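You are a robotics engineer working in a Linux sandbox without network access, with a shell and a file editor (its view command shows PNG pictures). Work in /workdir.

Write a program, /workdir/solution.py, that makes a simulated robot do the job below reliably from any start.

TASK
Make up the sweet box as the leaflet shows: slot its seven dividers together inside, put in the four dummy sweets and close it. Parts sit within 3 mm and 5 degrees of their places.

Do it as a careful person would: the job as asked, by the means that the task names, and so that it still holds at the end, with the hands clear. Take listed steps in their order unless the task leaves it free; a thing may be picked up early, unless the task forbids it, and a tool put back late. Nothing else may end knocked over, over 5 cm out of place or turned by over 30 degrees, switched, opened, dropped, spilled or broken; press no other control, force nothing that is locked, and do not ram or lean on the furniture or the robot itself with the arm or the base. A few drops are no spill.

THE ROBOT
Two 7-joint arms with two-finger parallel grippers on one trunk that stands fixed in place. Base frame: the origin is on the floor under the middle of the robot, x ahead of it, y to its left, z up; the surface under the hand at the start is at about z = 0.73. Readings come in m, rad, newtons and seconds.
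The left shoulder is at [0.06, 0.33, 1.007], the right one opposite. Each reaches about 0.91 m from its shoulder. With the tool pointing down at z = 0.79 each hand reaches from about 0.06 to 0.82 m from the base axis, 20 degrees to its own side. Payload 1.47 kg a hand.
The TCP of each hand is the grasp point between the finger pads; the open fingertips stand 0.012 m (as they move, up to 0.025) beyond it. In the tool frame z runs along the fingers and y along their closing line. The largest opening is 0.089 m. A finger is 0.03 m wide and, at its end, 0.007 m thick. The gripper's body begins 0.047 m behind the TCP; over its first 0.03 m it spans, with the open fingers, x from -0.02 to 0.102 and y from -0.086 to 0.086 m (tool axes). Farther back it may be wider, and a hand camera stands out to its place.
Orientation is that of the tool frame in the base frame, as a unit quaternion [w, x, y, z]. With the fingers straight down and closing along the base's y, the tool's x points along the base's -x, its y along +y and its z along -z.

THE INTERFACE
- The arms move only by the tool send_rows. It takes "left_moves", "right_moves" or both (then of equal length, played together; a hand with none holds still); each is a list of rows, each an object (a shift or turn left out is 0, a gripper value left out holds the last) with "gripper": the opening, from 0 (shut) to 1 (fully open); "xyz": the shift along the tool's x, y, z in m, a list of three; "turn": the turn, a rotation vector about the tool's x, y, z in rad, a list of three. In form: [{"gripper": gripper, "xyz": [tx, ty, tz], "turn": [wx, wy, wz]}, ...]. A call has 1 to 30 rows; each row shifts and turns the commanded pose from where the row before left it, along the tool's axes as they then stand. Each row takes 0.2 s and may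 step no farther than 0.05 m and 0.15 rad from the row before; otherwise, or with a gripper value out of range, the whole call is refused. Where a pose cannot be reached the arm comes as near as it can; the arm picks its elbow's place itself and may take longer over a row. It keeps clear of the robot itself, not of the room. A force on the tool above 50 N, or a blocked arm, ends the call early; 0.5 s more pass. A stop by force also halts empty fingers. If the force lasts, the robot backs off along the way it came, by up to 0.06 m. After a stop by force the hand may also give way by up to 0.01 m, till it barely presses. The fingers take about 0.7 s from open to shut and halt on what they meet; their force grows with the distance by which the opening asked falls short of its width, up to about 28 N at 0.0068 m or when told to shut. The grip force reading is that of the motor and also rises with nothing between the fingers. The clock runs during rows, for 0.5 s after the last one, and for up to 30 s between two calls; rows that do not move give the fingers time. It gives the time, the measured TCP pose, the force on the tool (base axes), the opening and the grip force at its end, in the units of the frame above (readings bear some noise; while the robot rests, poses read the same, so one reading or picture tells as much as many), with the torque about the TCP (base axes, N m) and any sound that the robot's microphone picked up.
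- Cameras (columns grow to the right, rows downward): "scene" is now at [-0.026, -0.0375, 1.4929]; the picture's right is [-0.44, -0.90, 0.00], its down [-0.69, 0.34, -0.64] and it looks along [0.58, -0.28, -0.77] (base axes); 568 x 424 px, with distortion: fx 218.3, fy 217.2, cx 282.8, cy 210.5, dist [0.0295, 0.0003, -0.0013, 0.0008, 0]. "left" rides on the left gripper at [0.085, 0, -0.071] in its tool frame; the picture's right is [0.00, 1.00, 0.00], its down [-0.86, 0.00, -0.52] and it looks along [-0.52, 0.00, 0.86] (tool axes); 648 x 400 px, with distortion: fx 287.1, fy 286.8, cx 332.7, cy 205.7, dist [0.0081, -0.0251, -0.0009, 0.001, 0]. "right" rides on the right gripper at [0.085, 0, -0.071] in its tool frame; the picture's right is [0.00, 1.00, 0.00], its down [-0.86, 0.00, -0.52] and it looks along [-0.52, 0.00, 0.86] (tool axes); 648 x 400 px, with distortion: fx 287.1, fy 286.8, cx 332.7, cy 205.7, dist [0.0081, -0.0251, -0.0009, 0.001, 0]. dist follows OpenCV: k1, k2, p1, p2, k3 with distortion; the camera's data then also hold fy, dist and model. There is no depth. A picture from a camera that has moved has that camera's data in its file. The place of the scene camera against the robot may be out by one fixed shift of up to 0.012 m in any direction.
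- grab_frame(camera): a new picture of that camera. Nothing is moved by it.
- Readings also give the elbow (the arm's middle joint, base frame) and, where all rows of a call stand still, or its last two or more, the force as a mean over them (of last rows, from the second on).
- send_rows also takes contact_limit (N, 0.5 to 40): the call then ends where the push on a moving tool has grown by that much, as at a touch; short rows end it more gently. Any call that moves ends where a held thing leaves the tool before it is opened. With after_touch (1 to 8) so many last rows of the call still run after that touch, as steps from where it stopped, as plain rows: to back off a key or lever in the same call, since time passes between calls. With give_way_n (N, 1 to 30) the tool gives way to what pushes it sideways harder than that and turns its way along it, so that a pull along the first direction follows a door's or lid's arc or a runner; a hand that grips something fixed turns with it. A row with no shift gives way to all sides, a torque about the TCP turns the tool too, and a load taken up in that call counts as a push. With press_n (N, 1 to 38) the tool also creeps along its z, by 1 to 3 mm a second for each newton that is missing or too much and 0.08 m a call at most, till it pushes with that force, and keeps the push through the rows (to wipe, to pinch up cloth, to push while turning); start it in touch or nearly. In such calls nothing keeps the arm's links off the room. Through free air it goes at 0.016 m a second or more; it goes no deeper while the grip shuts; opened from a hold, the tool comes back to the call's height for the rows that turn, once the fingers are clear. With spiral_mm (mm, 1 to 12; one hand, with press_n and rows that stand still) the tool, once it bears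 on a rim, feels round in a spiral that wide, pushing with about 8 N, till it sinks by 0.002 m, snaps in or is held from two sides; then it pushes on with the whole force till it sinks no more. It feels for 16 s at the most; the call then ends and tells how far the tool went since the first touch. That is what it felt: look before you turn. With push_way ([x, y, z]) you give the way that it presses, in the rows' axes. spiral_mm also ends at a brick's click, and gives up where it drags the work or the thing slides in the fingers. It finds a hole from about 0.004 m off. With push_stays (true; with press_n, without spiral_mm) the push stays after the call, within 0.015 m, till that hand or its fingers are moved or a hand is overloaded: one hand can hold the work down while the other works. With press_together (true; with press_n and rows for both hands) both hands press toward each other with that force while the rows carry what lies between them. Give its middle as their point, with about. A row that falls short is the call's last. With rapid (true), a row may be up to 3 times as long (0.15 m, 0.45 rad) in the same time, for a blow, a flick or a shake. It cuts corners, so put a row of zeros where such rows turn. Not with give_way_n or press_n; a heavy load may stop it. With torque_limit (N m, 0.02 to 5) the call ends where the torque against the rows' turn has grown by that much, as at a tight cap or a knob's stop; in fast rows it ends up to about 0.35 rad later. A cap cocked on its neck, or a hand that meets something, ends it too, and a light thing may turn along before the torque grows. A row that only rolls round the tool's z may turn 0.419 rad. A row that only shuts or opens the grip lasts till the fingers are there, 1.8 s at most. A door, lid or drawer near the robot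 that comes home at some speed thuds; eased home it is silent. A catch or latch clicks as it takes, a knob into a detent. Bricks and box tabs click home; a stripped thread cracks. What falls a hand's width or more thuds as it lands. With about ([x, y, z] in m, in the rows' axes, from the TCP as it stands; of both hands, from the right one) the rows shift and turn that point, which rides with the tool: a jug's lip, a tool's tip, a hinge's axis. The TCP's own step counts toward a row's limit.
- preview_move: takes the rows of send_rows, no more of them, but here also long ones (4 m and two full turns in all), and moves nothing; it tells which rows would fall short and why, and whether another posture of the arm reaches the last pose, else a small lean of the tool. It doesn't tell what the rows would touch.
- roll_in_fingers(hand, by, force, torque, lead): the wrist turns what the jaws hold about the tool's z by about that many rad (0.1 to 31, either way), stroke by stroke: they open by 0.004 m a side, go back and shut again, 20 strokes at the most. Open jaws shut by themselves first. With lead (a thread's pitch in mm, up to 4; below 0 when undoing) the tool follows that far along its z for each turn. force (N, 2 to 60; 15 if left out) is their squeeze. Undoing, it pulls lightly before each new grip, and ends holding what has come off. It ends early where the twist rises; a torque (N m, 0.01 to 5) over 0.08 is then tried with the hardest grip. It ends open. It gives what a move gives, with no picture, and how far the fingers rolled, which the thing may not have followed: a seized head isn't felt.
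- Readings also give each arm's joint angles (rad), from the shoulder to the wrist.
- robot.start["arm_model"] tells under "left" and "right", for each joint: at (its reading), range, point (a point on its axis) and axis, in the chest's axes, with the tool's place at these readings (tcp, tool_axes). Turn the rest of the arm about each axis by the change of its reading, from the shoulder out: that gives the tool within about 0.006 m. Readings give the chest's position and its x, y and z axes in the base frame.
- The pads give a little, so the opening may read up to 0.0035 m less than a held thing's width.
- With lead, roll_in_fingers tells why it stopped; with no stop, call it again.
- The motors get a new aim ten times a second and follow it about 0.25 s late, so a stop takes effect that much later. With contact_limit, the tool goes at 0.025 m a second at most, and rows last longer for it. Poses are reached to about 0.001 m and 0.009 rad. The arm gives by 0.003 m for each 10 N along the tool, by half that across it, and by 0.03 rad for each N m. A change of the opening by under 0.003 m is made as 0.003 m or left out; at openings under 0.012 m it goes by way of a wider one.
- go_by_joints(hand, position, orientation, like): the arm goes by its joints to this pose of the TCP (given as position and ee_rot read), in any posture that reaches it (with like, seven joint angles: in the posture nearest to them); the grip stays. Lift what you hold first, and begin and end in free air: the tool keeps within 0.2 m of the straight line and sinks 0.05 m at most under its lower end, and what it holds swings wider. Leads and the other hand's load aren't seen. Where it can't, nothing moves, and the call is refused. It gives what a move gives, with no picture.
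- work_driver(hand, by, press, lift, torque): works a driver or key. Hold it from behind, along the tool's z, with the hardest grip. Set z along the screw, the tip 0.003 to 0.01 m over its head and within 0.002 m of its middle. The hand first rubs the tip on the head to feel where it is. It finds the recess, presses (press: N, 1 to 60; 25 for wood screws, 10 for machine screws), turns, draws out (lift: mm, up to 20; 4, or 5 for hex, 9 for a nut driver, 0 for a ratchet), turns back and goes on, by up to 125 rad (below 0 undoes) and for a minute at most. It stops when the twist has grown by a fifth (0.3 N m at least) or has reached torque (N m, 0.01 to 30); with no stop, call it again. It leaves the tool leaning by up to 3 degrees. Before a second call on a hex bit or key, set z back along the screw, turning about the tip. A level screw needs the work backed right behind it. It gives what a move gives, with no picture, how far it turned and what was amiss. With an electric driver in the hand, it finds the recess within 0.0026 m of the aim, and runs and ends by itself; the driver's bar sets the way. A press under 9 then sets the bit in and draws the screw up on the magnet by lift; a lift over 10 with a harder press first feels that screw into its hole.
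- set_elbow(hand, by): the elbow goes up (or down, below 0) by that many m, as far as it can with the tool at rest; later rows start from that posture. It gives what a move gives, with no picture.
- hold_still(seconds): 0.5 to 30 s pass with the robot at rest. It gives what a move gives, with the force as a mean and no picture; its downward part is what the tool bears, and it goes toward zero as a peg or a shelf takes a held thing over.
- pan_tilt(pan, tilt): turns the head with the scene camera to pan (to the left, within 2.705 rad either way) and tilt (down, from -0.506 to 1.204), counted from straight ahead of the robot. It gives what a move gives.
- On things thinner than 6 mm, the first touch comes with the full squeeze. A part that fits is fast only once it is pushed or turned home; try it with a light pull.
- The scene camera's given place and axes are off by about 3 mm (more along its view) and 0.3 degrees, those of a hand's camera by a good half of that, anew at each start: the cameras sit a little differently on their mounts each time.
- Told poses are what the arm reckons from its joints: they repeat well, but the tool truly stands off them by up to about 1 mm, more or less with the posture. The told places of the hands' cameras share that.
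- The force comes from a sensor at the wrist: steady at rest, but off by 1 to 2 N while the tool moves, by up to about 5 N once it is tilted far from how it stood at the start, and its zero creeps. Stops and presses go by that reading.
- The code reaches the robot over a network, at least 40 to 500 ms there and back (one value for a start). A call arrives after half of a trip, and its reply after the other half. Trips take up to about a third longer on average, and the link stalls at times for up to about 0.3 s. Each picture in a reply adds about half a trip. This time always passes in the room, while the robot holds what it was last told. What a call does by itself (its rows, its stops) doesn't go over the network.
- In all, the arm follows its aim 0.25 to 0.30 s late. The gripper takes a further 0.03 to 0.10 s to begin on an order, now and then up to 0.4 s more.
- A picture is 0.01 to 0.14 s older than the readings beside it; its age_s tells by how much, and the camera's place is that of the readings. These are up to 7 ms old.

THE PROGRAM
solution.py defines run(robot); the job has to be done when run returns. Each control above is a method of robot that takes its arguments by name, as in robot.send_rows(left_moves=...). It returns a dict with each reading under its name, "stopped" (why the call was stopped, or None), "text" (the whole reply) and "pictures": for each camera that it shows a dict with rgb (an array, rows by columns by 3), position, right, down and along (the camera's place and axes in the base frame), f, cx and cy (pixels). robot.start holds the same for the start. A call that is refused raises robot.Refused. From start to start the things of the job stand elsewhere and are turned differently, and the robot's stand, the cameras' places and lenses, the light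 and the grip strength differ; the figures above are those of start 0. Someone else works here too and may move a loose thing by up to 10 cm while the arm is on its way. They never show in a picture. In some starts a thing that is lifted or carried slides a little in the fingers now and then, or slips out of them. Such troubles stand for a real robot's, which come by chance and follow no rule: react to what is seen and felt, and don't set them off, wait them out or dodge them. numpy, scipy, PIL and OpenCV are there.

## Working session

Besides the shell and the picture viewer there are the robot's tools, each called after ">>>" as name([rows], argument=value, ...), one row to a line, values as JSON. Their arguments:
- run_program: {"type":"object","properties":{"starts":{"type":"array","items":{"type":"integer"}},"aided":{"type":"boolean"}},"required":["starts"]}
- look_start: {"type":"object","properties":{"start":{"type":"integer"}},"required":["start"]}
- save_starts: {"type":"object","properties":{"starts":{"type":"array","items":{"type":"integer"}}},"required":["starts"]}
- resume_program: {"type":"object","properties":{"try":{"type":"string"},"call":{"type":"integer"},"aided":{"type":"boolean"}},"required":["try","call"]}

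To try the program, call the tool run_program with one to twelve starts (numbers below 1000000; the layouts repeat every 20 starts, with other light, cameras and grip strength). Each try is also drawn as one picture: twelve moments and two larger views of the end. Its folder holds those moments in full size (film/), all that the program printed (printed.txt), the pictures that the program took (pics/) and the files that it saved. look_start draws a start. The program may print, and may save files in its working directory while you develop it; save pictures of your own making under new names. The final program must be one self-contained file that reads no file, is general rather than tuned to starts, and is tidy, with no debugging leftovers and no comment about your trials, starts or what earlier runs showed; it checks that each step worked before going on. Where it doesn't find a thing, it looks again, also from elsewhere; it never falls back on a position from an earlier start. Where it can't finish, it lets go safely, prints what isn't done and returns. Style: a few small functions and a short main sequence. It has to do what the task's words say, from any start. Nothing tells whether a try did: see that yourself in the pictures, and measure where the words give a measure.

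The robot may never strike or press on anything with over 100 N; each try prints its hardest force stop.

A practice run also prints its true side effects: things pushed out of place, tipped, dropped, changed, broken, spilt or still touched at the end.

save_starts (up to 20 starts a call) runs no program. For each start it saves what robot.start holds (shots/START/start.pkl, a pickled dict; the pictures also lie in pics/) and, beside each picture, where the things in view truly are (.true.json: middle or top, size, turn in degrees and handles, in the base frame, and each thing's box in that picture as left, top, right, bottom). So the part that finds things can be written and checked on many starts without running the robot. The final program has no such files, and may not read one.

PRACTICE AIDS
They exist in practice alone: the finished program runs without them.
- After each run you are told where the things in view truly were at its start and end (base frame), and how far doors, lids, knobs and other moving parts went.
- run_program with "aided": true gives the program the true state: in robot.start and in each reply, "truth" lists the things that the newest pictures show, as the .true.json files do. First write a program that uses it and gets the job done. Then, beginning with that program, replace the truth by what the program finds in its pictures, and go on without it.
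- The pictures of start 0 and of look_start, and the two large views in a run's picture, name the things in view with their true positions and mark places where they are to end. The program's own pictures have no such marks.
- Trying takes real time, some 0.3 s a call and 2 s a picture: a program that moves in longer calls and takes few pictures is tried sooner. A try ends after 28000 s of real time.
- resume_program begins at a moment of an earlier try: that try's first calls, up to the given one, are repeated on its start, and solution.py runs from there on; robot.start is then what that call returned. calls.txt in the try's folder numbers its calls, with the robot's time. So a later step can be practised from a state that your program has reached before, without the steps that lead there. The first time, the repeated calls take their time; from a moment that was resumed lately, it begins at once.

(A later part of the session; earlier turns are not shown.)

View /workdir/runs/046_start1010/film.png

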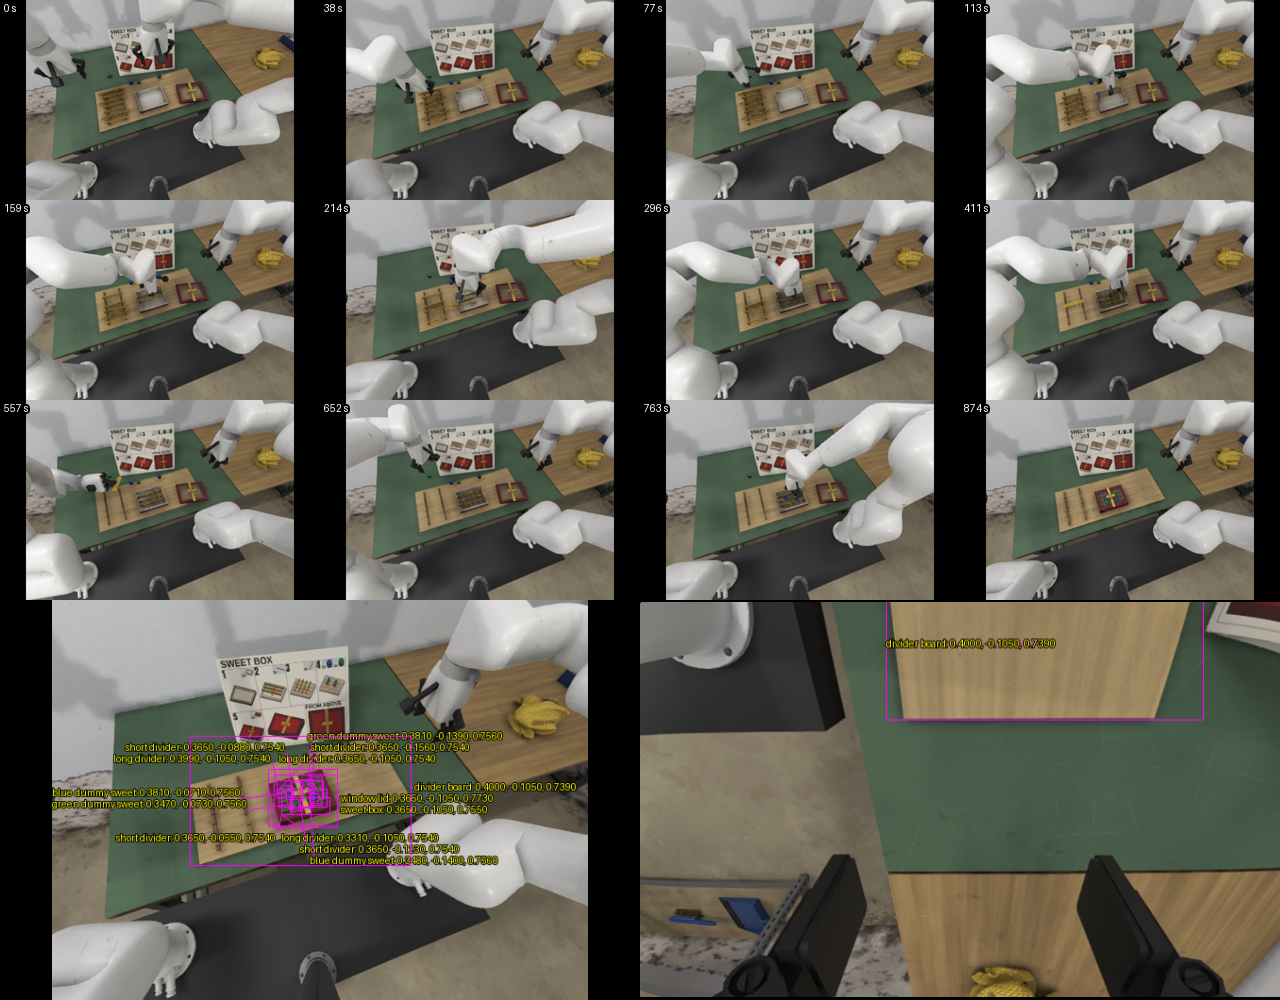

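```bash
cd /workdir/runs; for r in 046_*; do echo $r $(grep -c go_by_joints $r/calls.txt) scene:$(ls $r/pics | grep -c 'scene.png') $(grep -v -E "^[0-9]+ [0-9.]+ s [a-z_]+$" $r/calls.txt | cut -c1-100 | sort -k5 | awk '{$1="";$2="";print}' | sort | uniq -c | sort -rn | head -4 | tr '\n' '|') $(cat $r/printed.txt | head -2); done; ls 046_start1010/pics | head -8
```

```text
046_start1000 9 scene:3
046_start1001 6 scene:2
046_start1002 6 scene:2
046_start1003 8 scene:2
046_start1004 6 scene:2
046_start1005 6 scene:2
046_start1006 6 scene:2
046_start1007 10 scene:3
046_start1008 6 scene:2
046_start1009 12 scene:4
046_start1010 18 scene:6
046_start1011 6 scene:2
000_left.json
000_left.png
000_right.json
000_right.png
000_scene.json
000_scene.png
003_scene.json
003_scene.png
```

```bash
cd /workdir; ls; cmp solution.py dev/v3_final.py && echo same; wc -l solution.py; cat dev/build.sh; ls dev
```

```text
dev
pics
runs
shots
solution.py
start0
view
same
1090 solution.py
#!/bin/sh
cd /workdir/dev
if [ "$1" = final ]; then cat a_see.py b_act.py > ../solution.py; else cat a_see.py b_act.py c_dev.py $1 > ../solution.py; fi
python -m pyflakes ../solution.py 2>/dev/null | head
a_see.py
b_act.py
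base.py
build.sh
bundle.py
bundle_x.pkl
c_dev.py
core0.py
d.py
d1.py
d_drop.py
dbg.py
ed.py
events.py
ex1.py
ex10.py
ex2.py
ex3.py
ex4.py
ex5.py
ex6.py
ex7.py
ex8.py
ex9.py
geo.py
mont.py
samples.py
show.py
spy.py
summ.py
t1.py
t10.py
t11.py
t12.py
t13.py
t14.py
t15.py
t16.py
t17.py
t18.py
t19.py
t2.py
t20.py
t21.py
t22.py
t23.py
t24.py
t25.py
t26.py
t27.py
t28.py
t29.py
t3.py
t4.py
t5.py
t6.py
t7.py
t8.py
t9.py
tj.py
v1_a.py
v1_b.py
v1_final.py
v2_a.py
v2_b.py
v3_final.py
```

```bash
cd /workdir; sed -n 1,560p solution.py
```

```text
"""Makes up the sweet box: three long dividers, four short ones, four dummy sweets, the lid.

Things are found by their colours and measured by fitting their outlines to the pictures. Each part is looked at
before it is taken, in the fingers and in its place. After a mishap the hands are freed and the step begins anew.
"""
from collections import Counter
from copy import copy
from dataclasses import dataclass
from itertools import product

import cv2
import numpy as np
from numpy.linalg import inv, norm
from scipy.spatial import ConvexHull
from scipy.spatial.transform import Rotation

# ---------------------------------------------------------------- poses (4 x 4 matrices, metres, degrees)


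def shift(x=0.0, y=0.0, z=0.0):
    pose = np.eye(4)
    pose[:3, 3] = x, y, z
    return pose


def turn(axis, degrees):
    pose = np.eye(4)
    pose[:3, :3] = Rotation.from_euler(axis, degrees, degrees=True).as_matrix()
    return pose


def frame(origin, x_axis, z_axis):
    """The pose at the origin whose axes are nearest to the given ones."""
    pose = shift(*origin)
    pose[:3, :3] = Rotation.from_matrix(np.c_[x_axis, np.cross(z_axis, x_axis), z_axis]).as_matrix()
    return pose


def nudge(steps):
    """Poses from rows of a shift and a rotation vector."""
    poses = np.tile(np.eye(4), (len(steps), 1, 1))
    poses[:, :3, 3] = steps[:, :3]
    poses[:, :3, :3] = Rotation.from_rotvec(steps[:, 3:]).as_matrix()
    return poses


def difference(start, end):
    """Shift and rotation vector that lead from start to end, in the axes of start."""
    step = inv(start) @ end
    return np.r_[step[:3, 3], Rotation.from_matrix(step[:3, :3]).as_rotvec()]


def spread(x, y, z, about_x, about_y, about_z):
    """An uncertainty of a pose, from millimetres and degrees."""
    return np.r_[np.array([x, y, z]) / 1000, np.radians([about_x, about_y, about_z])] + 1e-6


def carry(pose, points):
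    """Points of a thing's own frame, in the frame that its pose (or each of many poses) is given in."""
    return points @ pose[..., :3, :3].swapaxes(-1, -2) + pose[..., None, :3, 3]


def ramp(value, zero, one):
    return np.clip((value - zero) / (one - zero), 0, 1)


def is_small(error, distance):
    return norm(error[:3]) < distance and norm(error[3:]) < np.radians(5)


# ---------------------------------------------------------------- shapes of the things

X, Y, Z = np.eye(3)
TABLE_Z = 0.73
BOARD_Z = TABLE_Z + 0.009
OPEN = 0.0888
GRIP_PITCHES = (0, -15, 15, -30, 30)


def block(x, y, z):
    """Corners of a block in mm: each side is a (low, high) pair, or a half size."""
    return np.array(list(product(*[side if np.ndim(side) else (-side, side) for side in (x, y, z)]))) / 1000


def drum(*rings):
    """Corners of a round body from (radius, height) pairs in mm."""
    angles = np.arange(20) * np.pi / 10
    return np.array([[r * np.cos(a), r * np.sin(a), z] for r, z in rings for a in angles]) / 1000


def depth_in(corners, points):
    """How deep points lie in the convex body with these corners (below zero: outside)."""
    planes = ConvexHull(corners).equations
    return -(points @ planes[:, :3].T + planes[:, 3]).max(-1)


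def skin(corners, count):
    """Evenly strewn points on a convex body, each with its normal scaled by the area it stands for."""
    hull = ConvexHull(corners)
    a, b, c = corners[hull.simplices].swapaxes(0, 1)
    area = np.cumsum(norm(np.cross(b - a, c - a), axis=1)) / 2
    k = np.arange(count) + 0.5
    face = np.searchsorted(area, k / count * area[-1])
    weights = k[:, None] * [0.7549, 0.5698] % 1
    weights = np.where(weights.sum(1, keepdims=True) > 1, 1 - weights, weights)
    points = a[face] + weights[:, :1] * (b - a)[face] + weights[:, 1:] * (c - a)[face]
    return points, hull.equations[face, :3] * area[-1] / count


def fingertip(width):
    """How far the fingertips stand beyond the TCP at this opening."""
    return np.sqrt(0.0547 ** 2 - (width / 2 - 0.0094) ** 2) - 0.0296


def finger_blocks(width):
    """Tip, root and linkage of both fingers, in the tool frame."""
    tip, pad = 1000 * fingertip(width), 500 * width
    parts = [block(15.3, (pad, pad + 8), (tip - 25, tip)), block(15.3, (pad, pad + 14), (tip - 50, tip - 25)),
             np.r_[block(17, (pad + 3, pad + 26), (tip - 50, tip - 44)), block(17, (15, 62), (-50, -47))]]
    return [part * [1, side, 1] for part in parts for side in (-1, 1)]


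@dataclass(eq=False)
class Grip:
    """A way to hold a thing: the tool's pose on it and the fingers' widths. A final grip can put it in its place."""
    tool: np.ndarray
    span: float
    opening: float
    squeeze: float
    cost: float
    final: bool


def grip(tips, x_axis, z_axis, span, opening, cost=0.0, final=False, pitch=0):
    """A grip from where the fingertips lie on the thing, its width there and the opening to come with (mm)."""
    tool = frame(np.array(tips) / 1000, x_axis, z_axis) @ turn("y", pitch) @ shift(z=-fingertip(span / 1000))
    return Grip(tool, span / 1000, opening / 1000, (span - 6) / 1000 * (span > 18), cost, final)


@dataclass(eq=False)
class Kind:
    """What a thing looks like and how it is handled.

    solids: coloured convex bodies (later ones cover earlier ones); outlines: those that have sharp edges;
    rests: how it may lie, the usual way first; lean: how far it may tilt from these; spins: turns that leave it
    as it is; play: how far it may be from where the fingers took it; slots: points in a divider's slots.
    """
    name: str
    solids: list
    outlines: list
    rests: tuple = ()
    lean: float = 1
    spins: tuple = (0, 180)
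    grips: tuple = ()
    play: tuple = ()
    slots: tuple = ()

    def __post_init__(self):
        self.corners = self.outlines[0][1]
        points, normals = skin(self.corners, 1500)
        self.walls = points[abs(normals[:, 2]) < 0.9 * norm(normals, axis=1)]
        self.patches = []
        for k, (colour, corners, count) in enumerate(self.solids):
            points, normals = skin(corners, count)
            bare = np.ones(count, bool)
            for other, (_, cover, _) in enumerate(self.solids):
                bare &= depth_in(cover, points) < (-1e-4 if other > k else 1e-4)
            self.patches.append((colour, points[bare], normals[bare]))


@dataclass(eq=False)
class Thing:
    """A thing that was found; share tells how much of its outline showed."""
    kind: Kind
    pose: np.ndarray
    share: float = 1


def rest(height, roll=0):
    """A way to lie: with the middle so high over the board, and rolled by so much."""
    return shift(z=BOARD_Z + height) @ turn("x", roll)


def divider(name, length, depth, slots):
    """A slotted card that is held so deep by its top edge, or by its bottom edge if it stands upside down."""
    plate = block(length / 2, 1, 12)
    rests = [rest(z, roll) for z in (0.012, 0.002, 0.028) for roll in (0, 45, 90, 90, 135)]
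    grips = [grip((x, 0, 12 - depth), X, -Z, 2, 20, x / 20, final=True) for x in (0, 22)]
    grips += [grip((22, 0, -4), X, Z, 2, 20, 3)]
    return Kind(name, [("gold", plate, 90)], [("gold", plate)], rests, 12, (0, 180), grips,
                (3, 0.5, 0.5, 0.2, 0.3, 0.3), np.array(slots) / 1000)


def pinches(kind, pose):
    """Grips on the long edges of a divider that lies or leans at this pose, with the closing line level.

    The tool leans outward: the fingertips' corners reach down to the board, and the other hand has room.
    """
    down = -pose[2, :3] * (0, 1, 1) / norm(pose[2, 1:3])
    _, flat, steep = abs(down)
    span = 24 * flat + 2 * steep
    return [grip(x * X + 12 * steep * down, X, down, span, span + 9, 3 + x / 40 + 8 * steep ** 2, pitch=-20)
            for x in np.arange(32, 1000 * kind.corners.max() - 17, 8) if steep < 0.9]


def sweet(colour):
    """A coloured cap in a paper cup: held by the cap, by the cup, from the side or from end to end."""
    cup, cap = drum((12.1, -13.75), (13.75, -0.75)), np.r_[drum((12.3, -0.75)), CROWN]
    rests = [rest(z, roll) for z in (0.012, 0.005, 0.04) for roll in (0, 90, 180)]
    rests += [rest(0.03, roll) for roll in (35, 65, 115, 145)]
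    pitches = [(pitch, abs(pitch) / 15) for pitch in GRIP_PITCHES]
    grips = [grip((0, 0, 5.75 + more), X, -Z, 24.5, 44, more, True, pitch) for pitch, more in pitches]
    grips += [grip((0, 0, -5 - more), X, Z, 26, 44, 3 + more, False, pitch) for pitch, more in pitches]
    grips += [grip((7, 0, -14), side * Z, X, 27, 44, 3) for side in (-1, 1)]
    grips += [grip((4, y, 0), side * Y, X, 27.5, 44, 7) for side in (-1, 1) for y in (-7, 7)]
    return Kind(colour + " sweet", [("brown", cup, 60), (colour, np.r_[cap, drum((12.3, -2))], 50)],
                [("sweet", np.r_[cup, cap]), (colour, cap)], rests, 6, range(0, 360, 15), grips,
                (1, 0.5, 2.5, 0.5, 1, 0))


LONG = divider("long divider", 175, 11, [(x, 0, 7) for x in (-51, -17, 17, 51)])
SHORT = divider("short divider", 132, 8, [(x, 0, -7) for x in (-34, 0, 34)])
CROWN = drum((12.3, 9), (12.3, 10.6), (11.4, 12.8), (9.2, 13.75))
BLUE, GREEN = sweet("blue"), sweet("green")
DIVIDERS, SWEETS = (LONG, SHORT), (BLUE, GREEN)
IN_CELL = {BLUE: Kind("blue crown", [], [("blue", CROWN)]), GREEN: Kind("green crown", [], [("green", CROWN)])}

NECK, INSIDE = block(90.5, 69.4, (-18, 0)), (0.0895, 0.0684)
BOX = Kind("box", [("wood", block(120, 100, (-33.1, -33)), 200), ("maroon", block(94, 73, (-33, -18)), 200),
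                   ("white", NECK, 150), ("lining", block(86, 65, (-0.01, 0.01)), 100)],
           [("white", NECK)], [rest(0.033)])
LID_BODY, WINDOW = block(94, 73, (-22, 0)), block(77, 56, (-0.01, 0))
LID = Kind("lid", [("maroon", LID_BODY, 400), ("glass", WINDOW, 80), ("gold", block(8, 73, (0, 0.5)), 30)],
           [("maroon", LID_BODY), ("glass", WINDOW)], [rest(z) for z in (0.022, 0.015, 0.035, 0.045, 0.055)],
           lean=5, grips=[grip((0, 0, 4), X, -Z, 18, 44, final=True)], play=(3, 1, 3, 1, 2, 1.5))
RAIL = Kind("rail", [], [("brown", block(5, 125, (0, 9)))])
SHEET, SHEET_FOOT = (carry(turn("y", 30), block((0, 1), 210, (0, height))) for height in (306, 130))
LEAFLET = Kind("leaflet", [("bare", block((-60, 0), 260, (0, 0.1)), 80),
                           ("bare", block((0, 120), (210, 260), (0, 0.1)), 30),
                           ("bare", block((0, 120), (-260, -210), (0, 0.1)), 30), ("print", SHEET_FOOT, 120)],
               [("print", SHEET)], [shift(z=TABLE_Z)])

CAMERA = frame((0.08515, 0, -0.07072), (0, 1, 0), (-0.51712, 0, 0.85591))
FINGERS = Kind("open fingers", [], [
    ("black", carry(inv(CAMERA), np.r_[block(15.21, (44.95 * side, 46 * side), (-14, 10.78)),
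                                       block(14.62, (46 * side, 52.37 * side), (-14, 10.33))])) for side in (-1, 1)])
GRIPPER_BODY = [block((-20, 102), 86, (-77, -47)), block((-45, 102), 70, (-250, -77))]


# ---------------------------------------------------------------- seeing

WOOD_HUE, TABLE_HUE = (0.165, -0.3), (-0.21, -0.2)
CONTRAST = {"gold": (0, 0.74, -1), "maroon": (1, -1.5, 0.4), "glass": (-1, 1.5, -0.4), "white": (0, 0, 1),
            "black": (-0.3, -0.4, -0.3), "blue": (-1, 0, 1), "green": (-1, 1, 0), "print": (1, 0, 0),
            "sweet": ((-0.3, -0.7, 0), (-1, 0, 1), (-1, 1, 0), (1, -1, 0))}


def balance(colours):
    """Gains that take a camera's cast and exposure out, from colours seen on the table and its wooden board."""
    logs = np.log(colours + 6)
    hues = logs[:, ::2] - logs[:, 1:2]
    casts = np.array(list(product(np.arange(-0.16, 0.17, 0.01), repeat=2)))
    wood, table = (norm(hues - hue - casts[:, None], axis=2) < 0.04 for hue in (WOOD_HUE, TABLE_HUE))
    best = np.argmax(np.sqrt(wood.sum(1)) + np.sqrt(table.sum(1)))
    level = np.median(np.r_[colours[wood[best], 1], colours[table[best], 1] * 1.25, 120])
    return np.float32(np.exp(np.insert(-casts[best], 1, 0)) * 120 / level)


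def colour_maps(rgb):
    """For each colour of the job, how well each pixel has it (0 to 1)."""
    r, g, b = np.log(rgb + 6).transpose(2, 0, 1)
    red, blue, light = r - g, b - g, rgb.max(2)
    maps = {"gold": ramp(-blue - 1.2 * red, 0.18, 0.3) * ramp(red, -0.02, 0.08),
            "maroon": ramp(red + blue, 0.24, 0.4) * ramp(red, 0.1, 0.25),
            "white": ramp(np.hypot(red - 0.03, blue + 0.04), 0.2, 0.1) * ramp(light, 40, 55),
            "black": ramp(light, 75, 50),
            "wood": ramp(np.hypot(red - WOOD_HUE[0], blue - WOOD_HUE[1]), 0.16, 0.08),
            "table": ramp(np.hypot(red - TABLE_HUE[0], blue - TABLE_HUE[1]), 0.18, 0.1),
            "blue": ramp(blue - red, 0.25, 0.5) * ramp(blue, 0.05, 0.2),
            "green": ramp(-red, 0.35, 0.55) * ramp(-blue, 0.1, 0.3)}
    maps["brown"] = ramp(red + blue, -0.04, 0.04) * ramp(red + blue, 0.45, 0.3) * ramp(red, 0.12, 0.22)
    maps["sweet"] = np.minimum(maps["brown"] + maps["blue"] + maps["green"] + ramp(light, 65, 45), 1)
    maps["brown"] = np.maximum(maps["brown"], maps["gold"] / 2)
    maps["glass"] = 1 - maps["maroon"]
    maps["lining"] = np.maximum(maps["white"], maps["gold"])
    maps["bare"] = np.maximum(maps["table"], maps["wood"])
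    maps["print"] = 1 - maps["bare"]
    return maps


def sample(image, pixels):
    """The image's values at a two-dimensional array of pixels; zero outside it."""
    pixels = np.float32(pixels)
    return cv2.remap(image, pixels[..., 0], pixels[..., 1], cv2.INTER_LINEAR)


class View:
    """A picture, its camera, and which of its pixels may be trusted."""

    def __init__(self, picture, correction=np.eye(4), gains=None):
        self.told = frame(picture["position"], picture["right"], picture["along"])
        self.camera = self.told @ correction
        self.focal = np.array([picture["f"], picture.get("fy", picture["f"])])
        self.centre = np.array([picture["cx"], picture["cy"]])
        self.lens = picture.get("dist", [0] * 5)
        rgb = cv2.GaussianBlur(np.float32(picture["rgb"]), (0, 0), 0.7)
        if gains is None:
            table = self.pixels(shift(z=BOARD_Z), np.mgrid[0.32:0.75:0.012, -0.5:0.4:0.012, 0:1].reshape(3, -1).T)
            colours = sample(rgb, table[None])[0]
            gains = balance(colours[colours.min(1) > 20])
        self.gains, self.rgb = gains, rgb * gains
        self.maps = colour_maps(self.rgb)
        self.seen = np.ones(self.rgb.shape[:2], np.float32)
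        self.box = shift(z=-1)

    def distort(self, xy):
        k1, k2, p1, p2, k3 = self.lens
        xy2 = np.minimum(xy * xy, 1.6)
        r2 = xy2[..., :1] + xy2[..., 1:]
        skew = 2 * xy[..., :1] * xy[..., 1:] * [p1, p2] + (r2 + 2 * xy2) * [p2, p1]
        return xy * (1 + r2 * (k1 + r2 * (k2 + r2 * k3))) + skew

    def rays(self, pose, points):
        local = carry(inv(self.camera) @ pose, points)
        return local[..., :2] / np.maximum(local[..., 2:], 0.005)

    def pixels(self, pose, points):
        return self.distort(self.rays(pose, points)) * self.focal + self.centre

    def ground(self, pixels, heights):
        """The points at these heights that the pixels show."""
        xy = (pixels - self.centre) / self.focal
        way = np.c_[2 * xy - self.distort(xy), np.ones(len(xy))] @ self.camera[:3, :3].T
        return self.camera[:3, 3] + way * ((heights - self.camera[2, 3]) / np.minimum(way[:, 2], -0.05))[:, None]

    def outline(self, pose, corners, count=90):
        """Points along the outline of a convex body, their pixels and the outward directions there."""
        rays = self.rays(pose, corners)
        ring = cv2.convexHull(np.float32(rays), returnPoints=False)[:, 0]
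        ring = np.r_[ring, ring[0]]
        run = np.r_[0, np.cumsum(norm(np.diff(rays[ring], axis=0), axis=1) ** 0.7)]
        at = np.interp((np.arange(count) + 0.5) / count * run[-1], run, np.arange(len(ring)))
        side = np.diff(corners[ring], axis=0)[at.astype(int)]
        points = corners[ring][at.astype(int)] + side * (0.04 + 0.92 * (at % 1))[:, None]
        pixels = self.pixels(pose, points)
        along = self.pixels(pose, points + side * 0.01) - pixels
        return points, pixels, along[:, ::-1] * [1, -1] / (norm(along, axis=1, keepdims=True) + 1e-9)

    def hide(self, pose, corners, margin=2):
        """Takes what a known body covers out of account."""
        _, pixels, outward = self.outline(pose, corners)
        rim = np.r_[pixels + margin * outward, self.pixels(pose, corners)]
        cv2.fillConvexPoly(self.seen, cv2.convexHull(np.int32(np.clip(rim, -5000, 5000).round())), 0)

    def without(self, things):
        """This view with the things taken out of account."""
        view = copy(self)
        view.seen = self.seen.copy()
        for thing in things:
            view.hide(thing.pose, thing.kind.corners, 5 if thing.kind is LID else 2)
        return view

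    def past_box(self, pose, points):
        """Which points of a thing at this pose the box's wall does not cover."""
        points, eye = carry(inv(self.box) @ pose, points), (inv(self.box) @ self.camera)[:3, 3]
        at_rim = points + (eye - points) * np.maximum(points[..., 2:] / (points[..., 2:] - eye[2]), 0)
        return np.equal(*((abs(at[..., :2]) < INSIDE).all(-1) for at in (points, at_rim)))

    def edges(self, colour, pixels, outward, reach):
        """How far out from each pixel the colour ends, whether it does, and whether that place is in sight."""
        steps = np.arange(-reach - 3, reach + 3.1, 0.5)
        lines = pixels[:, None] + steps[:, None] * outward[:, None]
        tint, seen = sample(self.maps[colour], lines), sample(self.seen, lines) > 0.99
        deeper = sample(self.maps[colour], lines - 2 * outward[:, None])
        level = sample(self.rgb, lines) @ np.atleast_2d(CONTRAST[colour]).T
        drop = (np.maximum(tint, deeper)[:, :-8] - tint[:, 8:]) * (seen[:, :-8] & seen[:, 8:])
        sharp = np.maximum(level[:, 2:-6] - level[:, 6:-2], 0).max(2)
        strength = ramp(drop, 0.15, 0.5) * sharp * np.exp(-0.5 * (steps[4:-4] / reach) ** 2)
        rows, best = np.arange(len(pixels)), strength[:, 2:-2].argmax(1) + 2
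        best += np.argmax([sharp[rows, best + k] for k in (-1, 0, 1)], axis=0) - 1
        a, b, c = (sharp[rows, best + k] for k in (-1, 0, 1))
        offset = steps[best + 4] + np.clip(0.25 * (a - c) / np.minimum(a - 2 * b + c, -1e-3), -0.5, 0.5)
        middle = len(steps) // 2
        return offset, strength[rows, best] > 3, seen[:, middle - 4:middle + 5].all(1)


def fit(views, kind, guess, doubt):
    """The pose near the guess at which the kind's outlines lie on the pictures' edges, and the share that do."""
    pose = guess
    probes = nudge(np.eye(6) * 1e-5)
    far = 2 * doubt[:2].max() * views[0].focal[0] / max(norm(guess[:3, 3] - views[0].camera[:3, 3]), 0.1)
    for reach in np.geomspace(np.clip(far, 3, 30), 2, 7):
        slopes, offsets, found, in_sight = [], [], [], []
        for (colour, corners), view in product(kind.outlines, views):
            points, pixels, outward = view.outline(pose, corners)
            offset, edge, seen = view.edges(colour, pixels, outward, reach)
            edge, seen = (marks & view.past_box(pose, points) for marks in (edge, seen))
            slopes.append((((view.pixels(pose @ probes, points) - pixels) * outward).sum(-1).T * 1e5)[edge])
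            offsets.append(offset[edge])
            found.append(edge & seen & (abs(offset) < 1.5))
            in_sight.append(seen)
        slopes, offsets, step = np.concatenate(slopes), np.concatenate(offsets), np.zeros(6)
        for width in (reach / 2, reach / 4, reach / 4):
            weighted = slopes.T * (0.25 / (width ** 2 + (offsets - slopes @ step) ** 2))
            step = np.linalg.solve(weighted @ slopes + np.diag(doubt ** -2),
                                   weighted @ offsets + difference(pose, guess) / doubt ** 2)
        pose = pose @ nudge(step[None])[0]
    found, in_sight = (np.reshape(marks, (len(kind.outlines), -1)).sum(1) for marks in (found, in_sight))
    return pose, max(found / np.maximum(in_sight, 30))


def likeness(views, kind, poses):
    """For each pose, the area of the kind's skin that has the right colour less that which has a wrong one."""
    total = np.zeros(len(poses))
    for view in views:
        eye = carry(inv(poses), view.camera[None, :3, 3])[:, 0]
        for colour, points, normals in kind.patches:
            facing = np.maximum(eye @ normals.T - (points * normals).sum(1), 0) / norm(eye, axis=1, keepdims=True)
            right = sample((2 * view.maps[colour] - 1) * view.seen, view.pixels(poses, points))
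            total += (facing * right * view.past_box(poses, points)).sum(1)
    return total


def guesses(views, kind, rests, area, rng):
    """Poses that each put a point of the kind on a pixel of its colour in the area (a middle and a radius)."""
    poses = []
    for view, (colour, points, _) in product(views, kind.patches):
        pixels = np.argwhere(view.maps[colour] * view.seen > 0.7)[:, ::-1]
        pixels = pixels[norm(view.ground(pixels, BOARD_Z + 0.015)[:, :2] - area[0], axis=1) < area[1]]
        if len(pixels) > 10:
            count = 800 * (len(rests) + 2) // len(views)
            turned = nudge(rng.uniform(0, 2 * np.pi, (count, 1)) * [0, 0, 0, 0, 0, 1]) @ rng.choice(rests, count)
            anchors = carry(turned, rng.choice(points, (count, 1)))[:, 0]
            turned[:, :3, 3] += view.ground(rng.choice(pixels, count), anchors[:, 2]) - anchors
            poses.extend(turned)
    return np.array(poses)


def search(views, kind, rests, area):
    """The pose in the area that is most like the kind (or None) and its likeness. Good guesses are varied ever less."""
    rng = np.random.default_rng(0)
    poses, size, sway = guesses(views, kind, rests, area, rng), norm(kind.corners, axis=1).max(), len(rests) > 1
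    if not len(poses):
        return None, 0
    for scale in np.geomspace(1, 0.1, 6 + 2 * len(rests)):
        poses = poses[np.argsort(-likeness(views, kind, poses))]
        apart = np.unique((poses[:, :3, 3] / (0.25 * size * scale)).round(), axis=0, return_index=True)[1]
        best = np.repeat(poses[np.sort(apart)[:int(5 + 40 * scale)]], 25, axis=0)
        change = rng.normal(size=(len(best), 6)) * (rng.random((len(best), 6)) < 0.5) * scale
        change[::25] = 0
        change = nudge(change * spread(150 * size, 150 * size, 6 * sway, kind.lean * sway, kind.lean * sway, 8))
        poses = best.copy()
        poses[:, :3, :3] = change[:, :3, :3] @ best[:, :3, :3]
        poses[:, :3, 3] += change[:, :3, 3]
    scores = likeness(views, kind, poses)
    return poses[scores.argmax()], scores.max()


def levelled(kind, pose):
    """The pose of a thing that stands on the board or the table, freed of the small errors of a fit."""
    for ground in (BOARD_Z, TABLE_Z):
        height = ground - kind.corners[:, 2].min()
        if pose[2, 2] > np.cos(np.radians(4)) and -0.0045 < pose[2, 3] - height < 0.006:
            return frame((*pose[:2, 3], height), (*pose[:2, 0], 0), Z)
    return pose


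def with_slots_in_place(views, kind, pose):
    """A divider's pose or that pose turned over, whichever has its slots where the pictures show them."""
    def marks(candidate):
        lines = kind.slots[:, None] + np.linspace(-0.005, 0.005, 11)[:, None] * X
        pixels = [view.pixels(candidate, lines) for view in views]
        return sum(np.ptp(sample(view.rgb, at), axis=1).sum(1) @ sample(view.seen, at).min(1)
                   for view, at in zip(views, pixels))
    return max((pose, pose @ turn("x", 180)), key=marks)


def survey(views, known, wanted, area):
    """The wanted things in the area, beside the known ones: first those that stand as they should, then others."""
    things = []
    for usual in (True, False):
        ruled_out = []
        while (kinds := wanted - Counter(thing.kind for thing in things)) and len(ruled_out) < 3:
            rest_of = [view.without(known + things + ruled_out) for view in views]
            pose, score, kind = max((search(rest_of, kind, kind.rests[:1] if usual else kind.rests, area) + (kind,)
                                     for kind in kinds), key=lambda found: found[1])
            if score < 0.06 * sum(norm(normals, axis=1).sum() for _, _, normals in kind.patches):
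                break
            lean = 1 if usual else kind.lean
            pose, share = fit(rest_of, kind, pose, spread(4, 3, 3, lean, min(lean, 4), 3))
            if kind in DIVIDERS and pose[2, 2] < 0.95:
                pose = with_slots_in_place(views, kind, pose)
            twice = kind in SWEETS and any(norm((thing.pose - pose)[:3, 3]) < 0.02 for thing in known + things)
            good = share > (0.82 if usual else 0.45 if kind in SWEETS else 0.55) and not twice
            (things if good else ruled_out).append(Thing(kind, pose, share))
    return things


# ---------------------------------------------------------------- moving

SAFE_Z, LOOK_Z = 0.845, 0.95
WRIST_TO_TCP, WRIST_OFFSET, REACH = 0.247, 0.076, 0.622
HOME_JOINTS = [0.27, -0.744, -0.538, 2.482, -0.358, 1.346, -1.62]
STILL = [{"xyz": [0, 0, 0]}]


class Mishap(Exception):
    """A step did not work."""


def walls_of(things, but):
    walls = [carry(thing.pose, thing.kind.walls) for thing in things if thing is not but]
    return np.concatenate([np.empty((0, 3)), *walls])


def crowding(tool, width, points):
    """A cost for the gripper's nearness to these points: none from 5 mm on."""
    points = carry(inv(tool), points[norm(points - tool[:3, 3], axis=1) < 0.25])
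    depth = max(depth_in(part, points).max(initial=-1) for part in finger_blocks(width) + GRIPPER_BODY)
    return min(max(depth / 0.005 + 1, 0) ** 2 * 4, 25)


class Hand:
    """One arm with its gripper and camera.

    hold: the pose of the thing it carries, in the tool frame; put_down: the tool's pose at which it can safely
    let go of that thing; free_x: how far ahead the hand may turn without meeting the leaflet.
    """

    def __init__(self, robot, side, readings):
        self.robot, self.side, self.readings = robot, side, readings
        self.sign = 1 if side == "left" else -1
        self.shoulder = np.array([0.06, 0.33 * self.sign, 1.007])
        self.correction, self.gains = np.eye(4), None
        self.grip = self.hold = self.put_down = None
        self.parked, self.free_x = False, 0.55

    @property
    def pose(self):
        pose = shift(*self.readings[self.side + "_position"])
        pose[:3, :3] = Rotation.from_quat(np.roll(self.readings[self.side + "_ee_rot"], -1)).as_matrix()
        return pose

    @property
    def width(self):
        return self.readings[self.side + "_gripper_width"]

    def upright(self, point, twist):
        """Fingers down at the point; the wrist's twist runs from 0 (camera toward the shoulder) to 300."""
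        x, y = point[:2] - self.shoulder[:2]
        return shift(*point) @ turn("z", np.degrees(np.arctan2(y, x)) + self.sign * twist) @ turn("y", 180)

    def twist(self, tool):
        """The wrist's twist at this pose of the tool."""
        halfway = (tool[:3, 2] - Z) / (norm(tool[:3, 2] - Z) + 1e-9)
        x_down = tool[:3, 0] - 2 * (tool[:3, 0] @ halfway) * halfway
        x, y, _ = self.upright(tool[:3, 3] - WRIST_TO_TCP * tool[:3, 2], 150)[:3, :3].T @ x_down
        return 150 - self.sign * np.degrees(np.arctan2(y, x))

    def strain(self, tool):
```

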